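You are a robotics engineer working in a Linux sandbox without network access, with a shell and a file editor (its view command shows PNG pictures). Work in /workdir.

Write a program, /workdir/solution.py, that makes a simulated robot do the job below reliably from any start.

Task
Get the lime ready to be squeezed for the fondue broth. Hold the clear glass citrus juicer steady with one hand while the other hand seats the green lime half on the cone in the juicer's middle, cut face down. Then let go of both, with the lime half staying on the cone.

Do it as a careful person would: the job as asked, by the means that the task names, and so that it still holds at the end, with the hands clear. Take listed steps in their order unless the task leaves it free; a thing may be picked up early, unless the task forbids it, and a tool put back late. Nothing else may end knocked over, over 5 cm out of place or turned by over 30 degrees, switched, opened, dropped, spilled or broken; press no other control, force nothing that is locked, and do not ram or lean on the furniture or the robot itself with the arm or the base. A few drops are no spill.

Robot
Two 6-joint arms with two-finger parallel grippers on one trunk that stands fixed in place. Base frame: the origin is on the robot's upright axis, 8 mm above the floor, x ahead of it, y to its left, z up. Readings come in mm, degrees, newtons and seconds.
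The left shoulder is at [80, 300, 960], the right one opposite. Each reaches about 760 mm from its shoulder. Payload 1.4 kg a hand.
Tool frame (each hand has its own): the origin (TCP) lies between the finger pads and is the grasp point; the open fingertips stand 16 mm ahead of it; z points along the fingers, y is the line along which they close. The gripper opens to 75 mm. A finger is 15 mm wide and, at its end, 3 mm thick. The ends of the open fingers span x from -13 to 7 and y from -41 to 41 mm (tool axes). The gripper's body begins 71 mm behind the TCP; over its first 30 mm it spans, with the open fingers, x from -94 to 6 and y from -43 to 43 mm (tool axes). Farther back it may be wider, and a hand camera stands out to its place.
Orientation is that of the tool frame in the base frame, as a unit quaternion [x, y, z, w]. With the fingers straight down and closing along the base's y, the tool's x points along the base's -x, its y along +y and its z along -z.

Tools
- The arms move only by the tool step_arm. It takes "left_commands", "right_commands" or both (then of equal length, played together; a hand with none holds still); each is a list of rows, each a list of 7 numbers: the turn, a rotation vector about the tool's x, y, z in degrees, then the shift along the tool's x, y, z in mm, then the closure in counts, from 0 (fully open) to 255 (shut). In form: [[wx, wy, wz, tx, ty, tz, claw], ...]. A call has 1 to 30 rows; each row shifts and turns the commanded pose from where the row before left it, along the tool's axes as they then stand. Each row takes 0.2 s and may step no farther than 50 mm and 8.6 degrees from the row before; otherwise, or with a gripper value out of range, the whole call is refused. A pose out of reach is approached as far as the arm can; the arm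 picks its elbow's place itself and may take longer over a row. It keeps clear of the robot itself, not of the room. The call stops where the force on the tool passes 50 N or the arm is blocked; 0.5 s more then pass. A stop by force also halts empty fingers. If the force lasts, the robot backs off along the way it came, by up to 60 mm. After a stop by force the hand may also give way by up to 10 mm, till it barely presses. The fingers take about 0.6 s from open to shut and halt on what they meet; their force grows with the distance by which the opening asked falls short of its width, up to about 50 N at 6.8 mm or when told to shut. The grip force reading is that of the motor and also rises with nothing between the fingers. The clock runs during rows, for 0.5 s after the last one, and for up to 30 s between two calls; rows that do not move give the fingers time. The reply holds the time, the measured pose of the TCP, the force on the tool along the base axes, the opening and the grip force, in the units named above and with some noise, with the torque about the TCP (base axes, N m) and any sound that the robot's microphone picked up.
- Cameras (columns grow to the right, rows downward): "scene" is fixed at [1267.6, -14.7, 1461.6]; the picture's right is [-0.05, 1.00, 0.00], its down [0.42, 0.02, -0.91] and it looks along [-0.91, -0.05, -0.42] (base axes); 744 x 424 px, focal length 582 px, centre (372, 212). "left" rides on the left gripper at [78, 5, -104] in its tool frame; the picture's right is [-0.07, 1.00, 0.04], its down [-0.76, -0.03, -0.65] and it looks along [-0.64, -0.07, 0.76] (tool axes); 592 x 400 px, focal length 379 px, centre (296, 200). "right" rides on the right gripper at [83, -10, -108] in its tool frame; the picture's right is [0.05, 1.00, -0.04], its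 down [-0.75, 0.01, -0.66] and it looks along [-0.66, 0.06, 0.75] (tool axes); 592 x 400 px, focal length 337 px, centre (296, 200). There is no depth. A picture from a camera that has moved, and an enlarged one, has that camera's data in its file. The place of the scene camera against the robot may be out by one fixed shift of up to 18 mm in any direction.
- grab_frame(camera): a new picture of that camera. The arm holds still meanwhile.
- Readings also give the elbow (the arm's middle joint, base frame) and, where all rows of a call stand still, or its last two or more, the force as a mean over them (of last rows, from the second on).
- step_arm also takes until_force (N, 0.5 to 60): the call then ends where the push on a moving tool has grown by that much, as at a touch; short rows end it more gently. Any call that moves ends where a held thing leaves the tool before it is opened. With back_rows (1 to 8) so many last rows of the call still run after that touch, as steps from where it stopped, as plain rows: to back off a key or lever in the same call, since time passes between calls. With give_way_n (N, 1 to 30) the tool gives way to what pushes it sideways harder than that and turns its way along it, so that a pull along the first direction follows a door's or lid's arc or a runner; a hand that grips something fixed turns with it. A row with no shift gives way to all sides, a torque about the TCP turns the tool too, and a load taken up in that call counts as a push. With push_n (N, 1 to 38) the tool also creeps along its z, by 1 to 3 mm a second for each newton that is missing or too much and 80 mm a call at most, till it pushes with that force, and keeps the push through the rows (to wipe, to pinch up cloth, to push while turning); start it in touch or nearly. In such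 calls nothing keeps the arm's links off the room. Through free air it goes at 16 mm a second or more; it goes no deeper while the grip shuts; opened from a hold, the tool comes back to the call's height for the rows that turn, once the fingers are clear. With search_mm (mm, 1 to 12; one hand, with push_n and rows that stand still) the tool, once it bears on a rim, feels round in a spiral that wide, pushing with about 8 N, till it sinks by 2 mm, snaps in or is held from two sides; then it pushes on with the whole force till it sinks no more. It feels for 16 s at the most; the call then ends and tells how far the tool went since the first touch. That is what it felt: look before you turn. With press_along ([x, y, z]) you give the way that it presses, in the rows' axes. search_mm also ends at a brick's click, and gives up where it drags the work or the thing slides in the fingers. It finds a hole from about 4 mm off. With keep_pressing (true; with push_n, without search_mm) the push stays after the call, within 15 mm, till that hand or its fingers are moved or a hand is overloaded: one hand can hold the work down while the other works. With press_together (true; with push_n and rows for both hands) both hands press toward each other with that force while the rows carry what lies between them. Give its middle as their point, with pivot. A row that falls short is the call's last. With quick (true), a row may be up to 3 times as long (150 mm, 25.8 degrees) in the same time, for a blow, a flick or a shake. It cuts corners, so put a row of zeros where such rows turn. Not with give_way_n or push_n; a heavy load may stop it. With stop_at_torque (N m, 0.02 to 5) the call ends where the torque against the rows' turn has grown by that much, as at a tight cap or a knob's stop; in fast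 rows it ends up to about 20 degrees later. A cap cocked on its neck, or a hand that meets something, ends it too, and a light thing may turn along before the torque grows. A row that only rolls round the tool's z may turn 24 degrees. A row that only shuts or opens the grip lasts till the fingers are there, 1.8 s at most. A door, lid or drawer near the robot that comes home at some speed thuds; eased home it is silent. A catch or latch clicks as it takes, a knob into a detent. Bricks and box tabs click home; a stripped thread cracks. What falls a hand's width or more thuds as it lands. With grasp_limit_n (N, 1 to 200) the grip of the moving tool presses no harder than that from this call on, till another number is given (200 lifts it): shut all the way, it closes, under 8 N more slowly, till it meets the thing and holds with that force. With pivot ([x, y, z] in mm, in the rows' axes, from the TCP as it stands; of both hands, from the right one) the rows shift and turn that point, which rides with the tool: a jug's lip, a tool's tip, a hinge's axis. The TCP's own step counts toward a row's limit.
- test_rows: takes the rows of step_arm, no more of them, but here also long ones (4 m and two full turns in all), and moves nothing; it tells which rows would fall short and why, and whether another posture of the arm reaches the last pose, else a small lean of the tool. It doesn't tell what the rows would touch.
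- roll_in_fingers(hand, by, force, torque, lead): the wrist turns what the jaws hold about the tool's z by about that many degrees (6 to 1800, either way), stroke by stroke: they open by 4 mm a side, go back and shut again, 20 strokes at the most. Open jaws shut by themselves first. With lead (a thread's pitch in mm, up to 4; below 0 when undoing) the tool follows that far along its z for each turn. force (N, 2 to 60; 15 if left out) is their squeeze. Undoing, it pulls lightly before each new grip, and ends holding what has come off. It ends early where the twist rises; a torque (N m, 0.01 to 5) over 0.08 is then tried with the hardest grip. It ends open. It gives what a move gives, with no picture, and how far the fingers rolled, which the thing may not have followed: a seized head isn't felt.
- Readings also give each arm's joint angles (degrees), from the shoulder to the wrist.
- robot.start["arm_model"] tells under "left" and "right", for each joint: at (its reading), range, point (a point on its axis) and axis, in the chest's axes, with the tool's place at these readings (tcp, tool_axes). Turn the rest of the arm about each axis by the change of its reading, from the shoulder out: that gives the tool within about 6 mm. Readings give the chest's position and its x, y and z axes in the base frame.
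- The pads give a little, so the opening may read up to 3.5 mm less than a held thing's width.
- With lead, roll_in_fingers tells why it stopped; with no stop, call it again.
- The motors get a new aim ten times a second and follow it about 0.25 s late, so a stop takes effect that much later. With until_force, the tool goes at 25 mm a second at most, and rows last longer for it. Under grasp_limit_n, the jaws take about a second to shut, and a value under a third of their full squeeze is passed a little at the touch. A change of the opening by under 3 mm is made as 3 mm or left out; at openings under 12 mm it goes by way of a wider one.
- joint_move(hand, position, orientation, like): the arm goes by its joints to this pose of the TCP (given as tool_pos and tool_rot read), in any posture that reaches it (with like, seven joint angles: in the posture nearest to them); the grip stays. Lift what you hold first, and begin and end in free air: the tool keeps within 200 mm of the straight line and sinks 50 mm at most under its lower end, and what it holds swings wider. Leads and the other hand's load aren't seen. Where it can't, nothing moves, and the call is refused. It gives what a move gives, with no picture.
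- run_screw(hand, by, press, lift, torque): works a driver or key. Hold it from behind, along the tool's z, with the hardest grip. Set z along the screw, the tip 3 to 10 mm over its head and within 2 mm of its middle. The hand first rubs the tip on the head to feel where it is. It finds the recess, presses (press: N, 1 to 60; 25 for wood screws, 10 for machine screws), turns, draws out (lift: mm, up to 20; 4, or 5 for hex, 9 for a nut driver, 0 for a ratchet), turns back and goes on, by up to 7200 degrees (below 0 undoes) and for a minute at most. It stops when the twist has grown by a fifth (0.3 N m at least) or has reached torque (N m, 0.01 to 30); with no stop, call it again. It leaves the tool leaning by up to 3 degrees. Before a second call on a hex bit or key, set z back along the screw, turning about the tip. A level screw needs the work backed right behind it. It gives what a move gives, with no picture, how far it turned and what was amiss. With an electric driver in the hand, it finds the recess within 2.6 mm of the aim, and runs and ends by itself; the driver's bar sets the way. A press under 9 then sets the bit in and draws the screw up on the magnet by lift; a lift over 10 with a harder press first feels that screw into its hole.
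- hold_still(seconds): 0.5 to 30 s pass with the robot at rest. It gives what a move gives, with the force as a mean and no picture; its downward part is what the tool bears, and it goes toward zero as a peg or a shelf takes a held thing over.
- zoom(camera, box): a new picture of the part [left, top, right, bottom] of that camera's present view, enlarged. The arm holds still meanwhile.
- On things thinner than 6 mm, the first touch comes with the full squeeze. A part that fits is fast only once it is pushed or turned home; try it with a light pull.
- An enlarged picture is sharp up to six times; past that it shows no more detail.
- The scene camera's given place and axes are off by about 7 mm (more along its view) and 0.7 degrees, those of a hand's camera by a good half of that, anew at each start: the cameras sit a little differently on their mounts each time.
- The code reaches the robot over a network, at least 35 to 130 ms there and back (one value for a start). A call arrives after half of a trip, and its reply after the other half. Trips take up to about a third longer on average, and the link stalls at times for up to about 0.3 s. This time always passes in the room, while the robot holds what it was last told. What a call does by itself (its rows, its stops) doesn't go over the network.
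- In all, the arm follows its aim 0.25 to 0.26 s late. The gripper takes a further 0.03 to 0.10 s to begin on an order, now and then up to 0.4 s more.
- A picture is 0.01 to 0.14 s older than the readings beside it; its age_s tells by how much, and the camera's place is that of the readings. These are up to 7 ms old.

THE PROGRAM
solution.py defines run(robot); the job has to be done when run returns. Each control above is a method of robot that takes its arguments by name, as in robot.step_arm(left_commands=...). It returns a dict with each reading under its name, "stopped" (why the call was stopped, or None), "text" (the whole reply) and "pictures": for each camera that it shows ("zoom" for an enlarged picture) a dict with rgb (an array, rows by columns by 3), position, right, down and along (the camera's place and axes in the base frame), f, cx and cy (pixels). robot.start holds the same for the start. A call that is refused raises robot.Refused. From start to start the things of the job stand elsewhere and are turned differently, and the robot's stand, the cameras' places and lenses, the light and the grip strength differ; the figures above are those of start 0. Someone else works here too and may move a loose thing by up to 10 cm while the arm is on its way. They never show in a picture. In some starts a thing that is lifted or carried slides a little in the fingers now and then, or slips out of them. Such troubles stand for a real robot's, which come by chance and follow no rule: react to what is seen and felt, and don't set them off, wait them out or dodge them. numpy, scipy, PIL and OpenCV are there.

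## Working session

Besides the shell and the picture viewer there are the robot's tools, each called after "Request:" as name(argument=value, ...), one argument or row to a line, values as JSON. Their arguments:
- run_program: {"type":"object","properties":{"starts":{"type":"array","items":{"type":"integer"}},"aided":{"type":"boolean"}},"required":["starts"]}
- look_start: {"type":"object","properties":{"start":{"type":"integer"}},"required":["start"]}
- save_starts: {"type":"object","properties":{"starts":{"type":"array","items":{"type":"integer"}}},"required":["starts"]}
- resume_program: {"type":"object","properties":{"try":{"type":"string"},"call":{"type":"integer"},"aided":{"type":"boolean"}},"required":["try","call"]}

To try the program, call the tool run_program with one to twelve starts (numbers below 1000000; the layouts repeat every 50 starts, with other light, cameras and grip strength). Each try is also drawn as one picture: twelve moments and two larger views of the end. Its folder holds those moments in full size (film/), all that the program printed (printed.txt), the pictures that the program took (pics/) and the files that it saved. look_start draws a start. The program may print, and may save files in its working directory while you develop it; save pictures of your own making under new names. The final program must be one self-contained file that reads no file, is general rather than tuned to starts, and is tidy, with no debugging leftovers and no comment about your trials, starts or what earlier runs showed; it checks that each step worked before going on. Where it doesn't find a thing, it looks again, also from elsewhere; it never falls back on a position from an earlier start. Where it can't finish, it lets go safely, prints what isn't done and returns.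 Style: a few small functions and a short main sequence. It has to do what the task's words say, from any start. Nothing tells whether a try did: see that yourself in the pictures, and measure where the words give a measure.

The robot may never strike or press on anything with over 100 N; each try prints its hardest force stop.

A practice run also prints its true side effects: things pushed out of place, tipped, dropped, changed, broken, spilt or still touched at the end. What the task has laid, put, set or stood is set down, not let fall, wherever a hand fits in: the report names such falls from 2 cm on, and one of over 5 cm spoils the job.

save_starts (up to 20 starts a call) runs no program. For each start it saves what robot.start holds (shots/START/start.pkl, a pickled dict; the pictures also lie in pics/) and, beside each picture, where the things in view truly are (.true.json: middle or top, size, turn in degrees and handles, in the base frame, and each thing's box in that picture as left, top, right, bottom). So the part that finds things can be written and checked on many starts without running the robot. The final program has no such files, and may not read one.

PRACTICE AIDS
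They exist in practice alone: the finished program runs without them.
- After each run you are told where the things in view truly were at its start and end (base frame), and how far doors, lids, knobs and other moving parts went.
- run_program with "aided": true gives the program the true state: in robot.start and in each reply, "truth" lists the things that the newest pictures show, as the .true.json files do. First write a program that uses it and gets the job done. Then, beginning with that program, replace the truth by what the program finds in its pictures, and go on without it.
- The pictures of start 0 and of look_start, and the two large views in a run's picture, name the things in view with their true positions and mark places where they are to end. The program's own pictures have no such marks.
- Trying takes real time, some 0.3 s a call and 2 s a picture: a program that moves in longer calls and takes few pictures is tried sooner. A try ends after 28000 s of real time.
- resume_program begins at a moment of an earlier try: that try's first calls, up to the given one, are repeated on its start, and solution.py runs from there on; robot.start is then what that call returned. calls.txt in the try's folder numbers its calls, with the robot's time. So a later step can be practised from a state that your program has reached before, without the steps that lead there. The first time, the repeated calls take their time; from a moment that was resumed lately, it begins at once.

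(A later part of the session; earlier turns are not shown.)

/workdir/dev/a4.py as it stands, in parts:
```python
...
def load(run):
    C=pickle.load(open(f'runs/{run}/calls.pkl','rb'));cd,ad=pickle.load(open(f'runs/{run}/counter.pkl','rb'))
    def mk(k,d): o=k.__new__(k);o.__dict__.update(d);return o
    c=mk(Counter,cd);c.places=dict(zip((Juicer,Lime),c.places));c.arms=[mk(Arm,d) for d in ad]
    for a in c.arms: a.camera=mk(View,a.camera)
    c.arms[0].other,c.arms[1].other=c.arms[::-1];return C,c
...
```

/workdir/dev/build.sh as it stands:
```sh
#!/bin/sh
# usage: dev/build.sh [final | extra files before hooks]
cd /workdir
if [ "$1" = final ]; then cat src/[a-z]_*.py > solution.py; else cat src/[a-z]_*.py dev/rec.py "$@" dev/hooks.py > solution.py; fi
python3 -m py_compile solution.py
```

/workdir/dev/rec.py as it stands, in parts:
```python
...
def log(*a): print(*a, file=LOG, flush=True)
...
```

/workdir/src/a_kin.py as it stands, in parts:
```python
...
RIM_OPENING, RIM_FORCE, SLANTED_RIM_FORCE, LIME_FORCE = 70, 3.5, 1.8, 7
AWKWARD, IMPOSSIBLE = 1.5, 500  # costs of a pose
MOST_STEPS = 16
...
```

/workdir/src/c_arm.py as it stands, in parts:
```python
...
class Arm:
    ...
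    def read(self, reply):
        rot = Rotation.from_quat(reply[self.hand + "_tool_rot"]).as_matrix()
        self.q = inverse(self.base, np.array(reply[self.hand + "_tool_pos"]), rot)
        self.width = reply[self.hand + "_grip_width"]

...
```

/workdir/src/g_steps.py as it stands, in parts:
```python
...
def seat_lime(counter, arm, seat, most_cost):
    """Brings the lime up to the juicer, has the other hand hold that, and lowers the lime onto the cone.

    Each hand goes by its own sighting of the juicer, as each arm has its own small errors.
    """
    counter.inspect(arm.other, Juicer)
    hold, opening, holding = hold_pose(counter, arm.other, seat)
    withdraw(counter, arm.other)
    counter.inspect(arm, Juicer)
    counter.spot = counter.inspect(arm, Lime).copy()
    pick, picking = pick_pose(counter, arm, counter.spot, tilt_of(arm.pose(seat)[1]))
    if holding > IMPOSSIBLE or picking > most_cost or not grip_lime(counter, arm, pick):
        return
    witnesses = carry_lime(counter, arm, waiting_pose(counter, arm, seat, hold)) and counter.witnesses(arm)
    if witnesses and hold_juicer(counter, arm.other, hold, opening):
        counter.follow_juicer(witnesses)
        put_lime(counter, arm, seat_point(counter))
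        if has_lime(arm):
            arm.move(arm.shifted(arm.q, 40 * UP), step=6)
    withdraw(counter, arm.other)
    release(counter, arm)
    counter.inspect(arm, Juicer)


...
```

```bash
cd /workdir && ls runs | tail -15 && ls runs/044_start133 && cat runs/044_start133/printed.txt | cut -c1-260 | tail -50; cat dev/hooks.py
```

```text
043_start133
043_start156
043_start159
043_start172
043_start183
044_start133
044_start156
044_start172
044_start201
044_start202
044_start203
044_start204
044_start205
044_start207
044_start211
calls.pkl
calls.txt
counter.pkl
film
film.png
loc.pkl
log.txt
pics
printed.txt
solution.py
The lime half sits on the cone.

import time,traceback
TR={};ROB=[]
def truth():
    for c in ROB[0].calls[-3:]:
        for t in c[2].get('truth',[]): TR[t['name']]=t
    return TR
def tplace(thing):
    T=truth()
    try:
        if thing in(Juicer,HiddenJuicer): J=T['glass citrus juicer'];return np.array([*T['juicer cone']['top'][:2],J['foot_top_z'][0],J['size'][1]/157])
        L=T['lime half'];return np.array([*L['centre'][:2],L['centre'][2]-L['size'][2]/2,(L['size'][0]+L['size'][1])/105.2])
    except KeyError: return np.zeros(4)
def st():
    T=truth();return f"L-J {tplace(Lime)[:3]-tplace(Juicer)[:3]} tiltL {T.get('lime half',{}).get('tilt')} J {tplace(Juicer)[:3]} {T.get('glass citrus juicer',{}).get('tilt')}"
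def hook(owner,name,after):
    get=(lambda:owner[name]) if isinstance(owner,dict) else (lambda:getattr(owner,name));f=get()
    def g(*a,**k):
        r=f(*a,**k);m=after(r,*a,**k)
        if m: log(len(ROB[0].calls)-1,name,m)
        return r
    owner.__setitem__(name,g) if isinstance(owner,dict) else setattr(owner,name,g)
def ang(arm,q):
    R=arm.pose(q)[1];return 'tilt %.0f slope %.0f q4 %.0f q5 %.0f'%(*np.degrees([np.arccos(-R[2,2]),np.arcsin(R[2,1]),q[4],q[5]]),)
G=globals()
hook(G,'locate',lambda r,thing,views,guess,reach,*a:f'{thing.__name__} {len(views)} reach {reach[0]} '+('None' if r is None else f"{'%.2f'%agreement(thing,views,r[None],thing.rough)[0]} {r[:4]*[1,1,1,100]}"+('' if thing in(Fingers,Edge) else f' err {(r[:4]-tplace(thing))*[1,1,1,100]}')+(f' lean {np.hypot(*r[4:]):.0f} {r[4:]} true {TR.get("lime half",{}).get("tilt")}' if len(r)>4 else '')))
hook(G,'survey',lambda r,arm:f'{arm.hand} {np.degrees(arm.offsets)} {len(r[1])}')
for n in('righting_pose','pick_pose','put_pose','rim_pose','press_pose'): hook(G,n,lambda r,c,arm,*a,**k:not any(f.name=='best_slide' for f in traceback.extract_stack()) and f'{arm.hand} cost {r[1]:.2f} {ang(arm,r[0])}')
hook(G,'best_slide',lambda r,c,*a:f'{r[1].hand} cost {r[0]:.2f} {c.places[Lime][:2]} by {r[2][:2]}')
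hook(G,'slide_lime',lambda r,c,arm,q,shift:f'{arm.hand} {ang(arm,q)} by {shift[:2]} err {(tplace(Lime)-c.places[Lime])[:3]} {st()}')
hook(G,'seating_cost',lambda r,c,arm:f'{arm.hand} {r:.2f}')
hook(Counter,'sight',lambda r,c,thing,v:r and thing is Juicer and TR and 'handle err %.0f'%((np.degrees(Handle.bearings[c.handle.argmax()])-TR.get('glass citrus juicer',{}).get('yaw',0)+90)%360-180))
hook(G,'let_go',lambda r,arm,*a:f'{arm.hand} {st()}')
hook(Counter,'__init__',lambda r,c,*a:f'z {c.z} true {tplace(Juicer)[2]} posts {len(c.clutter)} tall {(c.clutter[:,3]>10).sum()}')
hook(Arm,'settle',lambda r,arm,q,*a:f'{arm.hand} err {arm.pose()[0]-arm.pose(q)[0]} {st()}')
hook(Arm,'shut',lambda r,arm,*a,**k:f'{arm.hand} w {arm.width} tcp-L {arm.pose()[0]-tplace(Lime)[:3]} {st()}')
hook(Arm,'look',lambda r,arm:truth() and None)
def snap(p,r=150):
    if len(ROB)<2: ROB.append(ROB[0].start['pictures'].get('scene') or ROB[0].grab_frame(camera='scene')['pictures']['scene'])
    c=ROB[1];d=np.array(p)-c['position'];z=d@c['along'];u=c['cx']+c['f']*(d@c['right'])/z;v=c['cy']+c['f']*(d@c['down'])/z
    a=min(372,r*c['f']/z);b=a*424/744;u=np.clip(u,a,744-a);v=np.clip(v,b,424-b)
    return ROB[0].zoom(camera='scene',box=[round(float(x),1) for x in (u-a,v-b,u+a,v+b)])
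_let_go=let_go
def let_go(arm,*a):
    snap(arm.pose()[0]+15*UP);log(len(ROB[0].calls)-1,'before open',arm.hand,'w',arm.width,ROB[0].calls[-2][2].get(arm.hand+'_grip_force'),'aim-pose',arm.pose(arm.aim)[0]-arm.pose()[0],st());_let_go(arm,*a)
hook(Arm,'shut',lambda r,arm,*a:snap(arm.pose()[0]+15*UP) and None)
_run=run
def run(robot):
    ROB.append(Rec(robot));truth()
    try: _run(ROB[0])
    except Exception: log(traceback.format_exc());print('CRASH')
    finally: ROB[0].save()
LOC=[]
hook(G,'locate',lambda r,thing,views,guess,reach,*a:thing in(Juicer,Lime,HiddenJuicer) and LOC.append((len(ROB[0].calls)-1,thing.__name__,[v.__dict__ for v in views],np.array(guess),reach,copy.copy(r),tplace(thing),dict(TR))))
hook(Counter,'__init__',lambda r,c,*a:pickle.dump(({k:(list(v.values()) if k=='places' else v) for k,v in c.__dict__.items() if k not in('robot','arms')},[{**{k:v for k,v in a.__dict__.items() if k not in('robot','other')},'camera':{**a.camera.__dict__,'rgb':0,'grey':0}} for a in c.arms]),open('counter.pkl','wb')))
hook(Rec,'save',lambda r,*a:pickle.dump(LOC,open('loc.pkl','wb')))

hook(G,'hold_juicer',lambda r,c,arm,q,o:(o or snap(arm.pose()[0])) and f'{arm.hand} {r} open {o} {ang(arm,q)} over {arm.miss(q)[2]:.0f} w {arm.width} {st()}')

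hook(Counter,'inspect_lean',lambda r,c,arm:f"{np.hypot(*np.r_[c.places[Lime][4:],0,0][:2]):.0f}/{truth().get('lime half',{}).get('tilt')}")
```

View /workdir/runs/044_start133/film.png

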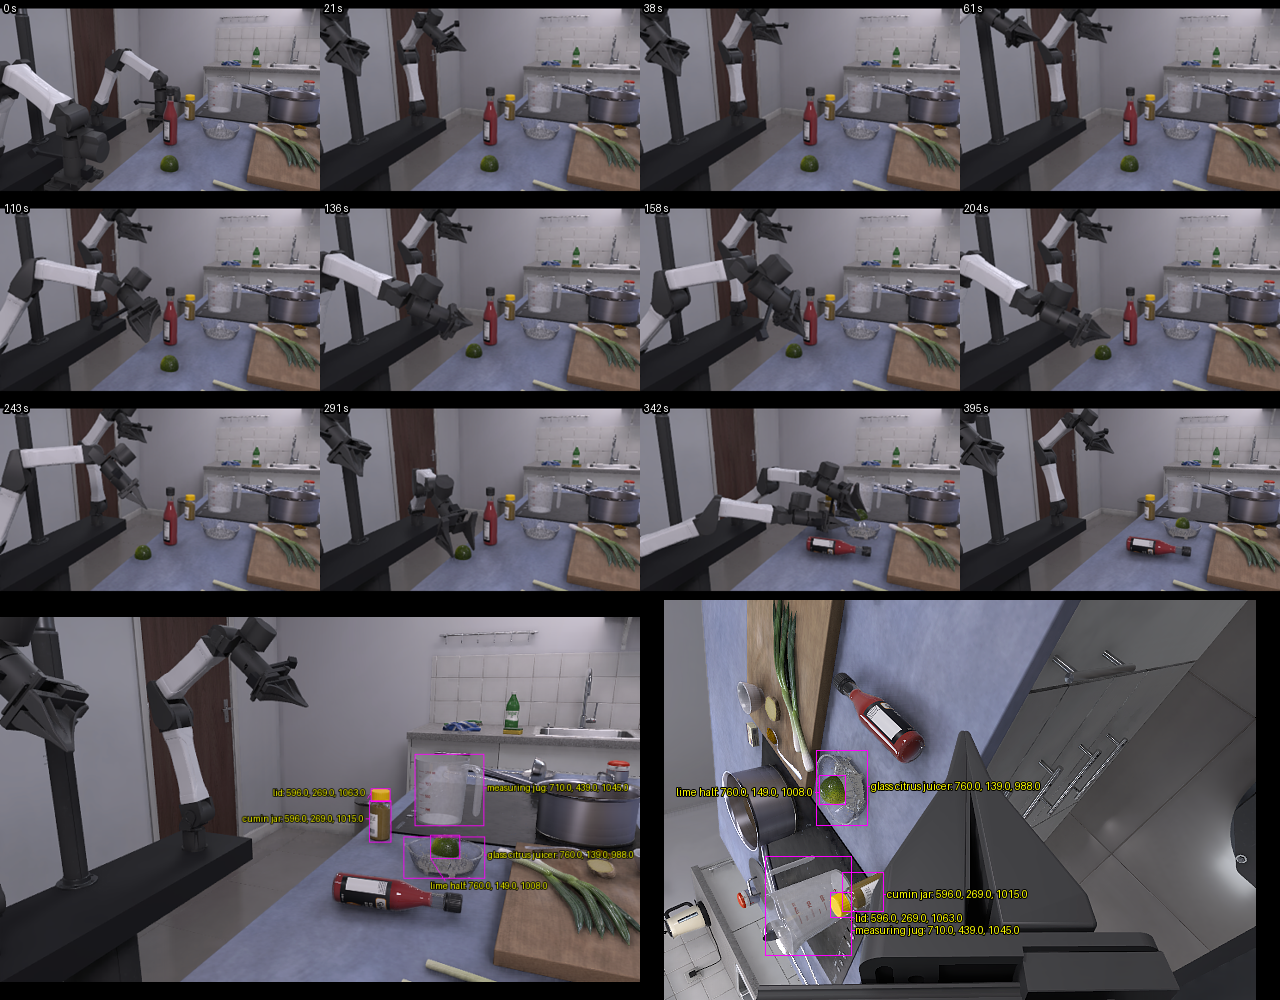

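```bash
cd /workdir && cat dev/a4.py | head -40; sed -n '1,400p' runs/044_start133/log.txt | awk '$1>=160' | cut -c1-240
```

```text
"""commanded path vs juicer: a4.py RUN hand from to"""
import glob,pickle,sys
exec(''.join(open(f).read() for f in sorted(glob.glob('src/[a-z]_*.py'))))
np.set_printoptions(precision=0,suppress=True,linewidth=200)
def load(run):
    C=pickle.load(open(f'runs/{run}/calls.pkl','rb'));cd,ad=pickle.load(open(f'runs/{run}/counter.pkl','rb'))
    def mk(k,d): o=k.__new__(k);o.__dict__.update(d);return o
    c=mk(Counter,cd);c.places=dict(zip((Juicer,Lime),c.places));c.arms=[mk(Arm,d) for d in ad]
    for a in c.arms: a.camera=mk(View,a.camera)
    c.arms[0].other,c.arms[1].other=c.arms[::-1];return C,c
if __name__=='__main__':
    C,c=load(sys.argv[1]);h=sys.argv[2];a=c.arms[h=='right'];T={}
    p=np.array(C[0][2][h+'_tool_pos']);R=Rotation.from_quat(C[0][2][h+'_tool_rot'])
    for n,(name,kw,r) in enumerate(C):
        Q=[]
        for w in kw.get(h+'_commands',[]): p=p+R.apply(w[3:6]);R=R*Rotation.from_rotvec(w[:3],degrees=True);Q.append(inverse(a.base,p,R.as_matrix()))
        if Q and int(sys.argv[3])<=n<=int(sys.argv[4]):
            J=np.array([*T['juicer cone']['top'][:2],T['glass citrus juicer']['foot_top_z'][0]]);a.read(r)
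            print(n,len(Q),'aim',*[a.pose(q)[0]-J for q in Q[::-3][:4][::-1]],'is',a.pose()[0]-J,'t%.0f'%np.degrees(tilt_of(a.pose()[1])),np.degrees(Q[-1]),np.degrees(a.q-Q[-1])*10,'REACH'*('out of reach' in r['text']))
        if Q and (r['stopped'] or 'out of reach' in r['text']): p=np.array(r[h+'_tool_pos']);R=Rotation.from_quat(r[h+'_tool_rot'])
        for t in r.get('truth',[]): T[t['name']]=t
160 locate Lime 1 reach 12 0.85 [ 563.7 -128.8  963.8  101.2] err [-0.3  3.2  2.8  0.4]
163 settle left err [ 1.  -0.2  1.2] L-J [-191. -264.    0.] tiltL 0 J [755. 132. 961.] 0
165 shut left w 49.5 tcp-L [ 0.1  2.1 15.7] L-J [-191. -266.    1.] tiltL 0 J [755. 132. 961.] 0
171 locate HiddenJuicer 1 reach 14 None
172 locate HiddenJuicer 1 reach 60 0.37 [771.9 125.5 964.5  98.9] err [16.9 -6.5  3.5 -1.1]
180 settle right err [0.8 0.2 2.9] L-J [-81.  70. 196.] tiltL 22 J [751. 144. 961.] 0
182 hold_juicer right True open 0 tilt 76 slope -73 q4 -5 q5 -96 over 12 w 0.0 L-J [-86.  67. 196.] tiltL 22 J [756. 147. 961.] 0
183 locate HiddenJuicer 1 reach 24 0.32 [755.8 145.8 964.5  98.9] err [-0.2 -1.2  3.5 -1.1]
183 put_pose left cost 7.03 tilt 70 slope 14 q4 3 q5 17
187 settle left err [-1.2  0.5  1.2] L-J [-12.   2.  75.] tiltL 21 J [757. 147. 961.] 0
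188 settle left err [-0.1  0.7  0.7] L-J [-11.   1.  61.] tiltL 20 J [757. 147. 961.] 0
190 before open left w 49.1 5.3 aim-pose [-1.  -0.4  1.7] L-J [-9. -3. 38.] tiltL 20 J [756. 151. 961.] 0
192 let_go left L-J [ 1.  1. 30.] tiltL 2 J [758. 148. 961.] 0
193 before open right w 0.0 44.1 aim-pose [ -0.7   1.  -28.2] L-J [ 1.  1. 30.] tiltL 2 J [758. 148. 961.] 0
194 let_go right L-J [ 1.  0. 30.] tiltL 2 J [759. 149. 961.] 0
203 locate Juicer 2 reach 40.0 0.51 [762.1 144.8 956.9 100.4] err [ 3.1 -4.2 -4.1  0.4]
203 sight handle err -14
209 locate Lime 2 reach 40.0 0.67 [759.3 151.1 991.9 100.4] err [-0.7  2.1  0.9 -0.4]
```

```bash
cd /workdir && awk '$1>=120 && $1<160' runs/044_start133/log.txt | cut -c1-200; python3 dev/a4.py 044_start133 right 172 198; cat dev/b8.py; python3 - <<'E'
import pickle
C=pickle.load(open('runs/044_start133/calls.pkl','rb'))
for t in C[0][2]['truth']: print(t['name'],t.get('centre'),t.get('size'),t.get('foot_top_z'))
E
```

```text
121 slide_lime right tilt 58 slope 58 q4 5 q5 90 by [-30 -30] err [-1.4  6.3  6.9] L-J [-191. -264.    0.] tiltL 0 J [755. 132. 961.] 0
127 locate Lime 2 reach 40.0 0.86 [ 563.5 -126.9  963.1  101.3] err [-0.5  5.1  2.1  0.5]
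137 inspect_lean 0/0
138 put_pose left cost 4.57 tilt 68 slope 18 q4 15 q5 17
138 pick_pose left cost 0.29 tilt 56 slope -0 q4 21 q5 -12
138 rim_pose right cost inf tilt 4 slope -4 q4 -2 q5 -68
138 press_pose right cost 28.87 tilt 88 slope 80 q4 -38 q5 84
138 seating_cost left 38.72
138 put_pose right cost inf tilt 0 slope 0 q4 -0 q5 -35
138 pick_pose right cost 0.55 tilt 26 slope 0 q4 -5 q5 13
138 rim_pose left cost 1.24 tilt 58 slope -21 q4 27 q5 -40
138 press_pose left cost 0.55 tilt 40 slope 39 q4 -4 q5 109
138 seating_cost right inf
138 put_pose left cost 4.57 tilt 68 slope 18 q4 15 q5 17
138 pick_pose left cost 0.29 tilt 56 slope -0 q4 21 q5 -12
144 locate Juicer 2 reach 40.0 0.33 [765.8 135.  950.6 101.3] err [ 10.8   3.  -10.4   1.3]
144 sight handle err -4
144 rim_pose right cost inf tilt 4 slope -4 q4 -2 q5 -68
144 press_pose right cost 299.19 tilt 76 slope -73 q4 -5 q5 -96
151 locate Juicer 2 reach 40.0 0.54 [755.4 131.4 964.5  98.9] err [ 0.4 -0.6  3.5 -1.1]
151 sight handle err -2
157 locate Lime 2 reach 40.0 0.79 [ 564.6 -131.   962.5  101.2] err [0.6 1.  1.5 0.4]
157 pick_pose left cost 0.30 tilt 56 slope -0 q4 12 q5 -4
173 30 aim [-333. -129.  261.] [-269.  -87.  245.] [-202.  -56.  211.] [-136.  -39.  161.] is [-139.  -38.  166.] t75 [ 41.  41.  58.   3. -10. -95.] [ 3. -2. -8. 11. -1.  1.] 
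174 4 aim [-116.  -37.  141.] [-60. -41.  74.] is [-62. -39.  82.] t76 [ 36.  61.  42.  -2.  -5. -96.] [  3.  -2. -13.  13.  -6.   2.] 
175 7 aim [-59. -40.  69.] [-55. -38.  56.] [-54. -37.  51.] is [-55. -36.  55.] t76 [ 36.  65.  40.  -4.  -5. -96.] [ 1. -2. -9. 14. -2.  2.] 
176 3 aim [-48. -49.  48.] is [-50. -48.  54.] t76 [ 36.  65.  40.  -5.  -5. -96.] [ 2. -5. -6. 13. -2.  1.] 
177 3 aim [-48. -49.  47.] is [-50. -48.  56.] t77 [ 36.  65.  40.  -5.  -4. -96.] [ 2. -6. -8. 11. -3.  1.] 
178 3 aim [-47. -49.  44.] is [-50. -48.  55.] t77 [ 36.  66.  40.  -5.  -4. -96.] [ 3. -7. -6.  7. -3.  1.] 
179 3 aim [-47. -50.  42.] is [-49. -48.  55.] t77 [ 36.  66.  40.  -4.  -4. -96.] [ 2. -6. -8.  2. -3.  0.] 
180 3 aim [-48. -50.  40.] is [-49. -49.  54.] t76 [ 36.  66.  40.  -4.  -4. -96.] [ 2. -7. -8.  4. -2. -1.] 
181 10 aim [-47. -49.  37.] [-46. -48.  29.] [-44. -46.  21.] [-43. -45.  13.] is [-44. -44.  41.] t79 [ 36.  70.  39.  -8.  -5. -96.] [  1. -18.  -1. -13.  -0.  -2.] 
194 10 aim [-50. -49.  20.] [-48. -48.  42.] [-49. -49.  64.] [-50. -50.  86.] is [-50. -50.  69.] t79 [ 36.  70.  28.  -3.  -5. -97.] [-0. -3. 22.  9.  2.  1.] 
195 30 aim [-477. -287.  102.] [-457. -314.  124.] [-417. -348.  185.] [-385. -397.  235.] is [-58. -50.  70.] t77 [  23.  -28.   99.   54.  -10. -101.] [ 140.  944. -650. -548.   41.   41.] REACH
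196 30 aim [-481. -292.   93.] [-462. -318.  118.] [-422. -351.  181.] [-389. -399.  232.] is [-59. -50.  70.] t77 [ 23. -28.  98.  56. -11. -99.] [ 138.  945. -648. -563.   43.   29.] REACH
197 30 aim [-264. -319.  185.] [-279. -386.  226.] [-324. -448.  261.] [-369. -480.  280.] is [-59. -50.  70.] t77 [   0.  -12.   68.   76.    3. -105.] [ 369.  785. -345. -766.  -93.   86.] REACH
"""top view of posts and arm spheres at hold/seat poses"""
exec(open('dev/a4.py').read().split("if __name")[0])
def parts(c,a,q,o):
    ce,r=a.spheres(q,o);floor=c.z+np.clip(c.depth(ce)+8,-30,0)
    return 'floor %.1f clutter %.1f'%(np.exp((floor+r-ce[:,2])/3)[5:].sum(),nearness(ce,r,c.clutter,True)),[(i,round(float(nearness(ce[i:i+1],r[i],c.clutter,True)),1)) for i in range(len(r)) if nearness(ce[i:i+1],r[i],c.clutter,True)>.3]
if __name__=='__main__':
  ims=[]
  for run in sys.argv[1:]:
    C,c=load(run);l,r=c.arms
    for a in c.arms: a.q=a.aim=parked(a)
    seat,cs=usual_seat_pose(c,l);q,o,ch=hold_pose(c,r,seat);print(run,cs,ch,parts(c,l,seat,65),parts(c,r,q,o),nearness(*r.spheres(q,o),l.obstacle(seat,66)),np.degrees(q))
    im=np.full((700,800,3),255,np.uint8);px=lambda p:(int(400-p[1]),int(900-p[0]))
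    for p in c.posts(Juicer,Lime): cv2.circle(im,px(p),int(p[3]),(0,0,255) if p[2]-c.z>100 else (0,160,0),1)
    for a,qq,oo in((l,seat,65),(r,q,o)):
        for p,rr in zip(*a.spheres(qq,oo)): rr>0 and cv2.circle(im,px(p),int(rr),(255,0,0),1)
    for t in {t['name']:t for x in C for t in x[2].get('truth',[])}.values():
        if 'size' in t and 'centre' in t and t['size'][2]>60 and t['size'][0]<130: cv2.circle(im,px(t['centre']),int(t['size'][0]/2),(0,0,0),2)
    ims.append(im)
  cv2.imwrite('/tmp/m.png',np.hstack(ims))
glass citrus juicer [754.0, 121.0, 988.0] [139.0, 157.0, 54.0] [961.0, 1016.0]
lime half [666.0, -166.0, 978.0] [54.0, 52.0, 34.0] [961.0, 995.0]
juicer cone None [43.0, 43.0] None
cumin jar [596.0, 269.0, 1015.0] [46.0, 46.0, 108.0] [961.0, 1069.0]
lid [596.0, 269.0, 1063.0] [42.0, 42.0, 19.0] [1053.0, 1073.0]
measuring jug [710.0, 439.0, 1045.0] [186.0, 129.0, 156.0] [967.0, 1123.0]
chilli sauce bottle [609.0, -12.0, 1058.0] [49.0, 49.0, 194.0] [961.0, 1156.0]
store cupboard door [559.0, -505.0, 541.0] None None
lid [609.0, -12.0, 1150.0] [29.0, 29.0, 19.0] [1140.0, 1159.0]
```

```bash
cd /workdir && python3 - <<'E'
import pickle,numpy as np
np.set_printoptions(precision=1,suppress=True,linewidth=200)
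C=pickle.load(open('runs/044_start133/calls.pkl','rb'))
for n in range(193,len(C)):
    name,kw,r=C[n]
    if 'right_commands' in kw:
        print(n,len(kw['right_commands']),r['stopped'],r['t'],r['right_joint angles'])
        if n<199: print(np.array(kw['right_commands'])[:4]); print(r['text'][:500])
E
```

```text
194 10 None 350.0 [36.0, 69.7, 0.0, 29.4, -1.8, 94.7, -96.6]
[[  0.6   0.1   0.    1.2  -7.3  -0.6 255. ]
 [  0.6   0.1   0.    1.2  -7.3  -0.7 255. ]
 [  0.6   0.1   0.    1.2  -7.3  -0.7 255. ]
 [  0.6   0.1   0.    1.2  -7.3  -0.8 255. ]]
t: 350.0
left_tool_pos: [732.0, 157.8, 1047.8]
left_tool_rot: [0.202, 0.787, 0.042, 0.582]
left_ft_force: [7.2, -1.3, 2.1]
left_ft_torque: [0.02, 0.2, 0.06]
left_grip_width: 73.1
left_grip_force: 0.1
left_joint angles: [13.9, 50.4, 0.0, 45.2, 13.0, 93.4, -17.4]
left_elbow: [276.9, 246.1, 1128.0]
right_tool_pos: [703.3, 96.8, 1047.4]
right_tool_rot: [0.676, -0.326, 0.359, -0.555]
right_ft_force: [-1.2, -0.1, -2.2]
right_ft_torque: [0.01, -0.13, -0.02]
right_grip_width: 0.0
right_grip_force: 44.2

195 30 None 351.1 [36.8, 66.4, 0.0, 33.6, -0.6, 96.2, -96.5]
[[ -0.7  -0.1   0.  -11.4 -22.  -13.9 255. ]
 [ -0.7  -0.1  -0.  -10.7 -20.3 -16.9 255. ]
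 [ -0.7  -0.1  -0.   -9.8 -18.3 -19.6 255. ]
 [ -0.7  -0.1  -0.1  -8.8 -16.  -22.  255. ]]
t: 351.1
left_tool_pos: [731.6, 157.8, 1049.1]
left_tool_rot: [0.201, 0.786, 0.041, 0.583]
left_ft_force: [15.4, -2.9, 3.1]
left_ft_torque: [-0.05, 0.08, -0.03]
left_grip_width: 73.1
left_grip_force: 0.1
left_joint angles: [13.8, 50.2, 0.0, 45.4, 12.9, 93.3, -17.3]
left_elbow: [276.2, 247.0, 1129.0]
right_tool_pos: [694.0, 97.8, 1048.7]
right_tool_rot: [0.685, -0.334, 0.357, -0.54]
right_ft_force: [9.2, 6.3, -1.8]
right_ft_torque: [-0.07, 0.1, 0.08]
right_grip_width: 0.0
right_grip_force: 43.9
r
196 30 None 352.1 [36.9, 66.4, 0.0, 33.6, -0.7, 96.2, -96.5]
[[ -0.6  -0.1   0.1 -10.9 -20.3 -17.2 255. ]
 [ -0.6  -0.1   0.  -10.1 -18.3 -19.7 255. ]
 [ -0.6  -0.1  -0.   -9.2 -16.1 -22.  255. ]
 [ -0.6  -0.1  -0.   -8.1 -13.6 -24.  255. ]]
t: 352.1
left_tool_pos: [731.5, 157.8, 1049.0]
left_tool_rot: [0.202, 0.786, 0.041, 0.583]
left_ft_force: [7.7, -1.3, 2.4]
left_ft_torque: [-0.02, 0.14, -0.08]
left_grip_width: 73.1
left_grip_force: 0.1
left_joint angles: [13.9, 50.2, 0.0, 45.4, 12.9, 93.3, -17.3]
left_elbow: [276.2, 247.0, 1129.0]
right_tool_pos: [693.7, 98.4, 1048.8]
right_tool_rot: [0.685, -0.334, 0.357, -0.54]
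right_ft_force: [8.0, 5.1, -2.1]
right_ft_torque: [-0.03, -0.06, 0.06]
right_grip_width: 0.0
right_grip_force: 43.8

197 30 None 352.9 [36.9, 66.4, 0.0, 33.6, -0.7, 96.2, -96.5]
[[ -0.   -0.    0.   -1.3 -10.9 -12.1 255. ]
 [ -0.   -0.    0.   -1.1  -9.5 -14.  255. ]
 [ -0.   -0.    0.   -0.9  -8.1 -15.8 255. ]
 [ -0.   -0.    0.   -0.6  -6.4 -17.4 255. ]]
t: 352.9
left_tool_pos: [731.5, 157.8, 1049.0]
left_tool_rot: [0.202, 0.786, 0.041, 0.583]
left_ft_force: [7.7, -2.2, 1.4]
left_ft_torque: [-0.06, 0.13, -0.07]
left_grip_width: 73.1
left_grip_force: 0.0
left_joint angles: [13.9, 50.2, 0.0, 45.4, 12.9, 93.3, -17.3]
left_elbow: [276.2, 247.0, 1129.0]
right_tool_pos: [693.7, 98.4, 1048.8]
right_tool_rot: [0.685, -0.334, 0.357, -0.54]
right_ft_force: [8.4, 5.1, -1.7]
right_ft_torque: [-0.05, -0.08, 0.06]
right_grip_width: 0.0
right_grip_force: 43.5

212 30 None 393.3 [21.0, -33.7, 0.0, 97.6, 55.2, 97.5, -99.7]
213 4 None 394.7 [-3.6, -17.2, 0.0, 74.2, 71.8, 82.3, -105.8]
```

```bash
cd /workdir && python3 - <<'E'
import glob,re
for d in sorted(glob.glob('runs/0[34]*_start*')):
    if int(d[5:8])<33: continue
    try: L=open(d+'/log.txt').read().splitlines()
    except: continue
    out=[];rim=press=None
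    for l in L:
        m=re.match(r'(\d+) (rim_pose|press_pose) (\w+) cost (\S+)',l)
        if m:
            if m[2]=='rim_pose': rim=float(m[4])
            else: press=float(m[4])
        m=re.match(r'(\d+) hold_juicer (\w+) (\w+) open (\d+)',l)
        if m: out.append((m[1],m[2][0],m[3],m[4],min(rim,press+4.5)))
    if any(o[-1]>4 for o in out): print(d,out)
E
```

```text
runs/033_start19 [('144', 'r', 'True', '0', 4.79)]
runs/033_start33 [('184', 'r', 'True', '0', 10.1)]
runs/039_start69 [('149', 'r', 'True', '0', 4.85)]
runs/040_start119 [('150', 'r', 'True', '0', 4.77)]
runs/040_start83 [('143', 'r', 'False', '0', 14.22), ('337', 'r', 'True', '0', 16.52)]
runs/041_start133 [('213', 'r', 'False', '0', 87.64), ('338', 'r', 'False', '0', 56.28)]
runs/041_start169 [('147', 'r', 'True', '0', 4.79)]
runs/041_start183 [('210', 'r', 'False', '0', 313.98), ('300', 'r', 'False', '0', 61.81)]
runs/041_start83 [('145', 'r', 'False', '0', 17.42), ('228', 'r', 'True', '0', 18.41)]
runs/043_start183 [('155', 'r', 'True', '0', 14.5)]
runs/044_start133 [('182', 'r', 'True', '0', 303.69)]
```

```bash
cd /workdir && python3 - <<'E'
import sys
sys.path.insert(0,'dev')
from ed import *
print(open('dev/ed.py').read())
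E
sed -i 's/^AWKWARD, IMPOSSIBLE = 1.5, 500  # costs of a pose/AWKWARD, RISKY, IMPOSSIBLE = 1.5, 40, 500  # costs of a pose/' src/a_kin.py
sed -i 's/if holding > IMPOSSIBLE or picking/if holding > RISKY or picking/' src/g_steps.py
grep -n RISKY src/*.py
cp -r src old/src_045; dev/build.sh final; python3 -c "import solution"; wc solution.py; grep -n "pickle\|open(" solution.py
```

```text
def sub(f,a,b):
    f='/workdir/src/'+f+'.py';s=open(f).read();assert a in s,(f,a);open(f,'w').write(s.replace(a,b))
def between(f,a,b,new):
    f='/workdir/src/'+f+'.py';s=open(f).read();i=s.index(a);j=s.index(b,i) if b else len(s);open(f,'w').write(s[:i]+new+s[j:])

src/a_kin.py:25:AWKWARD, RISKY, IMPOSSIBLE = 1.5, 40, 500  # costs of a pose
src/g_steps.py:95:    if holding > RISKY or picking > most_cost or not grip_lime(counter, arm, pick):
 1074  6506 51281 solution.py
```

Request:
run_program(
  starts=[35,36,37,38,39],
)

```text
start 35: the program ran to its end; ended at 338 s after 190 calls; force stops 0; side effects: none; picture: runs/045_start35/film.png
truly, at the start (base frame, mm): glass citrus juicer middle [492.0, 100.0, 957.0], turned -121.0 degrees; lime half middle [657.0, 5.0, 947.0], turned 72.0 degrees; juicer cone top [484.0, 105.0, 960.0], turned 18.0 degrees; four zone key middle [466.0, 507.0, 936.0], slid to -0.0 (shut 0.0, open 2.0); funnel middle [569.0, 285.0, 998.0], turned -20.0 degrees; wooden spoon middle [553.0, -335.0, 939.0], turned -6.0 degrees; soy sauce bottle middle [560.0, -183.0, 1025.0], turned -71.0 degrees; lid middle [560.0, -183.0, 1113.0], turned -71.0 degrees; top utensil unit drawer middle [628.0, 141.0, 806.0], slid to 0.0 (shut 0.0, open 488.0); fondue pot middle [574.0, -566.0, 984.0], turned -70.0 degrees; store cupboard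 door middle [424.0, -413.0, 530.0], turned to 0.0 degrees (shut 0.0, open 108.0); lemongrass stalk middle [708.0, -193.0, 935.0], turned 2.0 degrees; second utensil unit drawer middle [628.0, 141.0, 659.0], slid to 0.0 (shut 0.0, open 488.0); spring onion middle [737.0, 212.0, 962.0], turned -90.0 degrees; small garnish bowl middle [748.0, -273.0, 950.0], turned -90.0 degrees
truly, at the end (base frame, mm): glass citrus juicer middle [494.0, 101.0, 957.0], turned -121.0 degrees; lime half middle [485.0, 107.0, 976.0], turned 144.0 degrees; juicer cone top [485.0, 106.0, 960.0], turned 18.0 degrees; lid middle [560.0, -183.0, 1113.0], turned -71.0 degrees; funnel middle [569.0, 285.0, 998.0], turned -20.0 degrees; soy sauce bottle middle [560.0, -183.0, 1025.0], turned -71.0 degrees; four zone key middle [466.0, 507.0, 936.0], slid to -0.0 (shut 0.0, open 2.0); wooden spoon middle [553.0, -335.0, 939.0], turned -6.0 degrees; fondue pot middle [574.0, -566.0, 984.0], turned -70.0 degrees
truly, parts that move: four zone key slides from 0 (shut) to 2 (open) mm: -0 at the start, -0 to -0 on the way, -0 at the end; top utensil unit drawer slides from 0 (shut) to 488 (open) mm: 0 at the start, 0 to 0 on the way, 0 at the end; store cupboard door turns from 0 (shut) to 108 (open) degrees: 0 at the start, 0 to 0 on the way, 0 at the end; second utensil unit drawer slides from 0 (shut) to 488 (open) mm: 0 at the start, 0 to 0 on the way, 0 at the end; spring onion leaf turns from -70 (shut) to 70 (open) degrees: 0 at the start, 0 to 0 on the way, 0 at the end; spring onion leaf turns from -70 (shut) to 70 (open) degrees: 0 at the start, 0 to 0 on the way, 0 at the end; spring onion leaf turns from -70 (shut) to 70 (open) degrees: -0 at the start, -0 to -0 on the way, -0 at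 the end; spring onion leaf turns from -70 (shut) to 70 (open) degrees: -0 at the start, -0 to -0 on the way, -0 at the end
The lime half sits on the cone.

start 36: the program ran to its end; ended at 235 s after 142 calls; force stops 0; side effects: none; picture: runs/045_start36/film.png
truly, at the start (base frame, mm): glass citrus juicer middle [532.0, 81.0, 954.0], turned -144.0 degrees; lime half middle [525.0, -90.0, 944.0], turned -93.0 degrees; juicer cone top [526.0, 89.0, 957.0], turned -5.0 degrees; funnel middle [623.0, -303.0, 989.0], turned -45.0 degrees; wooden spoon middle [613.0, -425.0, 936.0], turned -7.0 degrees; lemongrass stalk middle [728.0, -198.0, 933.0], turned -40.0 degrees; store cupboard door middle [481.0, -503.0, 523.0], turned to 0.0 degrees (shut 0.0, open 108.0)
truly, at the end (base frame, mm): glass citrus juicer middle [533.0, 81.0, 954.0], turned -144.0 degrees; lime half middle [526.0, 89.0, 973.0], turned -57.0 degrees; juicer cone top [527.0, 89.0, 957.0], turned -5.0 degrees; funnel middle [623.0, -303.0, 989.0], turned -45.0 degrees; wooden spoon middle [613.0, -425.0, 936.0], turned -7.0 degrees
truly, parts that move: store cupboard door turns from 0 (shut) to 108 (open) degrees: 0 at the start, 0 to 0 on the way, 0 at the end; four zone key slides from 0 (shut) to 2 (open) mm: -0 at the start, -0 to -0 on the way, -0 at the end; top utensil unit drawer slides from 0 (shut) to 492 (open) mm: 0 at the start, 0 to 0 on the way, 0 at the end; spring onion leaf turns from -70 (shut) to 70 (open) degrees: 0 at the start, 0 to 0 on the way, 0 at the end; spring onion leaf turns from -70 (shut) to 70 (open) degrees: 0 at the start, 0 to 0 on the way, 0 at the end; spring onion leaf turns from -70 (shut) to 70 (open) degrees: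 0 at the start, 0 to 0 on the way, 0 at the end; second utensil unit drawer slides from 0 (shut) to 492 (open) mm: 0 at the start, 0 to 0 on the way, 0 at the end; spring onion leaf turns from -70 (shut) to 70 (open) degrees: -0.1 at the start, -0.1 to -0.1 on the way, -0.1 at the end
The lime half sits on the cone.

start 37: the program ran to its end; ended at 239 s after 148 calls; force stops 0; side effects: none; picture: runs/045_start37/film.png
truly, at the start (base frame, mm): glass citrus juicer middle [533.0, 185.0, 903.0], turned 174.0 degrees; lime half middle [573.0, -24.0, 894.0], turned 61.0 degrees; juicer cone top [534.0, 194.0, 906.0], turned -47.0 degrees; four zone key middle [384.0, 424.0, 884.0], slid to -0.0 (shut 0.0, open 1.0); three zone key middle [379.0, 467.0, 884.0], slid to -0.0 (shut 0.0, open 1.0); wooden spoon middle [559.0, -358.0, 886.0], turned 1.0 degrees; coriander jar middle [573.0, -219.0, 927.0], turned 11.0 degrees; lid middle [573.0, -219.0, 971.0], turned 11.0 degrees; turmeric jar middle [535.0, 431.0, 932.0], turned 78.0 degrees; lid middle [535.0, 431.0, 976.0], turned 78.0 degrees; one zone key middle [369.0, 554.0, 884.0], slid to -0.0 (shut 0.0, open 1.0); top utensil unit drawer middle [576.0, 97.0, 761.0], slid to 0.0 (shut 0.0, open 461.0); spring onion middle [671.0, 176.0, 908.0], turned -83.0 degrees; lemongrass stalk middle [692.0, -207.0, 884.0], turned 4.0 degrees; fondue pot middle [603.0, -572.0, 929.0], turned -63.0 degrees; second utensil unit drawer middle [576.0, 97.0, 622.0], slid to 0.0 (shut 0.0, open 461.0)
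truly, at the end (base frame, mm): glass citrus juicer middle [534.0, 185.0, 903.0], turned 174.0 degrees; lime half middle [535.0, 196.0, 921.0], turned 87.0 degrees; juicer cone top [535.0, 195.0, 906.0], turned -47.0 degrees; lid middle [535.0, 431.0, 976.0], turned 78.0 degrees; lid middle [573.0, -219.0, 971.0], turned 11.0 degrees; turmeric jar middle [535.0, 431.0, 932.0], turned 78.0 degrees; four zone key middle [384.0, 424.0, 884.0], slid to -0.0 (shut 0.0, open 1.0); three zone key middle [379.0, 467.0, 884.0], slid to -0.0 (shut 0.0, open 1.0); coriander jar middle [573.0, -219.0, 927.0], turned 11.0 degrees; wooden spoon middle [559.0, -358.0, 886.0], turned 1.0 degrees; one zone key middle [369.0, 554.0, 884.0], slid to -0.0 (shut 0.0, open 1.0)
truly, parts that move: four zone key slides from 0 (shut) to 1 (open) mm: -0 at the start, -0 to -0 on the way, -0 at the end; three zone key slides from 0 (shut) to 1 (open) mm: -0 at the start, -0 to -0 on the way, -0 at the end; one zone key slides from 0 (shut) to 1 (open) mm: -0 at the start, -0 to -0 on the way, -0 at the end; top utensil unit drawer slides from 0 (shut) to 461 (open) mm: 0 at the start, 0 to 0 on the way, 0 at the end; second utensil unit drawer slides from 0 (shut) to 461 (open) mm: 0 at the start, 0 to 0 on the way, 0 at the end; spring onion leaf turns from -70 (shut) to 70 (open) degrees: 0 at the start, 0 to 0 on the way, 0 at the end; spring onion leaf turns from -70 (shut) to 70 (open) degrees: 0 at the start, 0 to 0 on the way, 0 at the end; spring onion leaf turns from -70 (shut) to 70 (open) degrees: -0 at the start, -0 to -0 on the way, -0 at the end
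The lime half sits on the cone.

start 38: the program ran to its end; ended at 251 s after 155 calls; force stops 0; side effects: none; picture: runs/045_start38/film.png
truly, at the start (base frame, mm): glass citrus juicer middle [557.0, 248.0, 994.0], turned 172.0 degrees; lime half middle [504.0, -29.0, 984.0], turned -179.0 degrees; juicer cone top [559.0, 258.0, 997.0], turned -49.0 degrees; fondue pot middle [488.0, -583.0, 1023.0], turned -73.0 degrees; four zone key middle [434.0, 546.0, 972.0], slid to -0.0 (shut 0.0, open 2.0); wooden spoon middle [480.0, -340.0, 975.0], turned -9.0 degrees; pepper mill middle [589.0, 459.0, 1074.0], turned 156.0 degrees; top utensil unit drawer middle [584.0, 153.0, 837.0], slid to 0.0 (shut 0.0, open 511.0); spring onion middle [702.0, 221.0, 1000.0], turned -93.0 degrees; paprika jar middle [607.0, 17.0, 1021.0], turned -97.0 degrees; lid middle [607.0, 17.0, 1069.0], turned -97.0 degrees; spring onion middle [744.0, 198.0, 1000.0], turned -93.0 degrees
truly, at the end (base frame, mm): glass citrus juicer middle [549.0, 250.0, 994.0], turned 179.0 degrees; lime half middle [548.0, 260.0, 1014.0], turned 175.0 degrees; juicer cone top [549.0, 261.0, 997.0], turned -42.0 degrees; wooden spoon middle [480.0, -340.0, 975.0], turned -9.0 degrees; pepper mill middle [589.0, 459.0, 1074.0], turned 156.0 degrees; fondue pot middle [488.0, -583.0, 1023.0], turned -73.0 degrees; four zone key middle [434.0, 546.0, 972.0], slid to -0.0 (shut 0.0, open 2.0); lemongrass stalk middle [646.0, -174.0, 973.0], turned -4.0 degrees; small garnish bowl middle [710.0, -311.0, 987.0], turned -44.0 degrees; lemongrass stalk middle [680.0, -131.0, 973.0], turned -1.0 degrees; lid middle [607.0, 17.0, 1069.0], turned -97.0 degrees; spring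 onion middle [702.0, 221.0, 1000.0], turned -93.0 degrees
truly, parts that move: four zone key slides from 0 (shut) to 2 (open) mm: -0 at the start, -0 to -0 on the way, -0 at the end; top utensil unit drawer slides from 0 (shut) to 511 (open) mm: 0 at the start, 0 to 0 on the way, 0 at the end; kitchen scale tare button slides from 0 (shut) to 2 (open) mm: -0 at the start, -0 to -0 on the way, -0 at the end; spring onion leaf turns from -70 (shut) to 70 (open) degrees: 0 at the start, 0 to 0 on the way, 0 at the end; spring onion leaf turns from -70 (shut) to 70 (open) degrees: 0 at the start, 0 to 0 on the way, 0 at the end; spring onion leaf turns from -70 (shut) to 70 (open) degrees: 0 at the start, 0 to 0 on the way, 0 at the end; spring onion leaf turns from -70 (shut) to 70 (open) degrees: 0 at the start, 0 to 0 on the way, 0 at the end; spring onion leaf turns from -70 (shut) to 70 (open) degrees: 0 at the start, 0 to 0 on the way, 0 at the end
The lime half sits on the cone.

start 39: the program ran to its end; ended at 488 s after 267 calls; force stops 0; side effects: none; picture: runs/045_start39/film.png
truly, at the start (base frame, mm): glass citrus juicer middle [455.0, 49.0, 899.0], turned 75.0 degrees; lime half middle [575.0, -97.0, 890.0], turned -150.0 degrees; juicer cone top [464.0, 47.0, 902.0], turned -146.0 degrees; four zone key middle [466.0, 346.0, 879.0], slid to -0.0 (shut 0.0, open 1.0); three zone key middle [467.0, 389.0, 879.0], slid to -0.0 (shut 0.0, open 1.0); chilli sauce bottle middle [503.0, 266.0, 967.0], turned 91.0 degrees; two zone key middle [468.0, 432.0, 879.0], slid to -0.0 (shut 0.0, open 1.0); one zone key middle [468.0, 475.0, 879.0], slid to -0.0 (shut 0.0, open 1.0); lid middle [503.0, 266.0, 1050.0], turned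 91.0 degrees; wooden spoon middle [536.0, -443.0, 883.0], turned -7.0 degrees; soy sauce bottle middle [630.0, 138.0, 964.0], turned 52.0 degrees; lid middle [630.0, 138.0, 1048.0], turned 52.0 degrees; cumin jar middle [628.0, 2.0, 923.0], turned 63.0 degrees; lid middle [628.0, 2.0, 966.0], turned 63.0 degrees; top utensil unit drawer middle [613.0, 0.0, 758.0], slid to 0.0 (shut 0.0, open 456.0)
truly, at the end (base frame, mm): glass citrus juicer middle [456.0, 52.0, 899.0], turned 74.0 degrees; lime half middle [465.0, 50.0, 917.0], turned -101.0 degrees; juicer cone top [465.0, 49.0, 902.0], turned -147.0 degrees; lid middle [503.0, 266.0, 1050.0], turned 91.0 degrees; chilli sauce bottle middle [503.0, 266.0, 967.0], turned 91.0 degrees; lid middle [630.0, 138.0, 1048.0], turned 52.0 degrees; four zone key middle [466.0, 346.0, 879.0], slid to -0.0 (shut 0.0, open 1.0); three zone key middle [467.0, 389.0, 879.0], slid to -0.0 (shut 0.0, open 1.0); two zone key middle [468.0, 432.0, 879.0], slid to -0.0 (shut 0.0, open 1.0); one zone key middle [468.0, 475.0, 879.0], slid to -0.0 (shut 0.0, open 1.0); wooden spoon middle [536.0, -443.0, 883.0], turned -7.0 degrees; soy sauce bottle middle [630.0, 138.0, 964.0], turned 52.0 degrees
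truly, parts that move: four zone key slides from 0 (shut) to 1 (open) mm: -0 at the start, -0 to -0 on the way, -0 at the end; three zone key slides from 0 (shut) to 1 (open) mm: -0 at the start, -0 to -0 on the way, -0 at the end; two zone key slides from 0 (shut) to 1 (open) mm: -0 at the start, -0 to -0 on the way, -0 at the end; one zone key slides from 0 (shut) to 1 (open) mm: -0 at the start, -0 to -0 on the way, -0 at the end; top utensil unit drawer slides from 0 (shut) to 456 (open) mm: 0 at the start, 0 to 0 on the way, 0 at the end; spring onion leaf turns from -70 (shut) to 70 (open) degrees: 0 at the start, 0 to 0 on the way, 0 at the end; spring onion leaf turns from -70 (shut) to 70 (open) degrees: 0 at the start, 0 to 0 on the way, 0 at the end; spring onion leaf turns from -70 (shut) to 70 (open) degrees: 0 at the start, 0 to 0 on the way, 0 at the end
The lime half sits on the cone.
```

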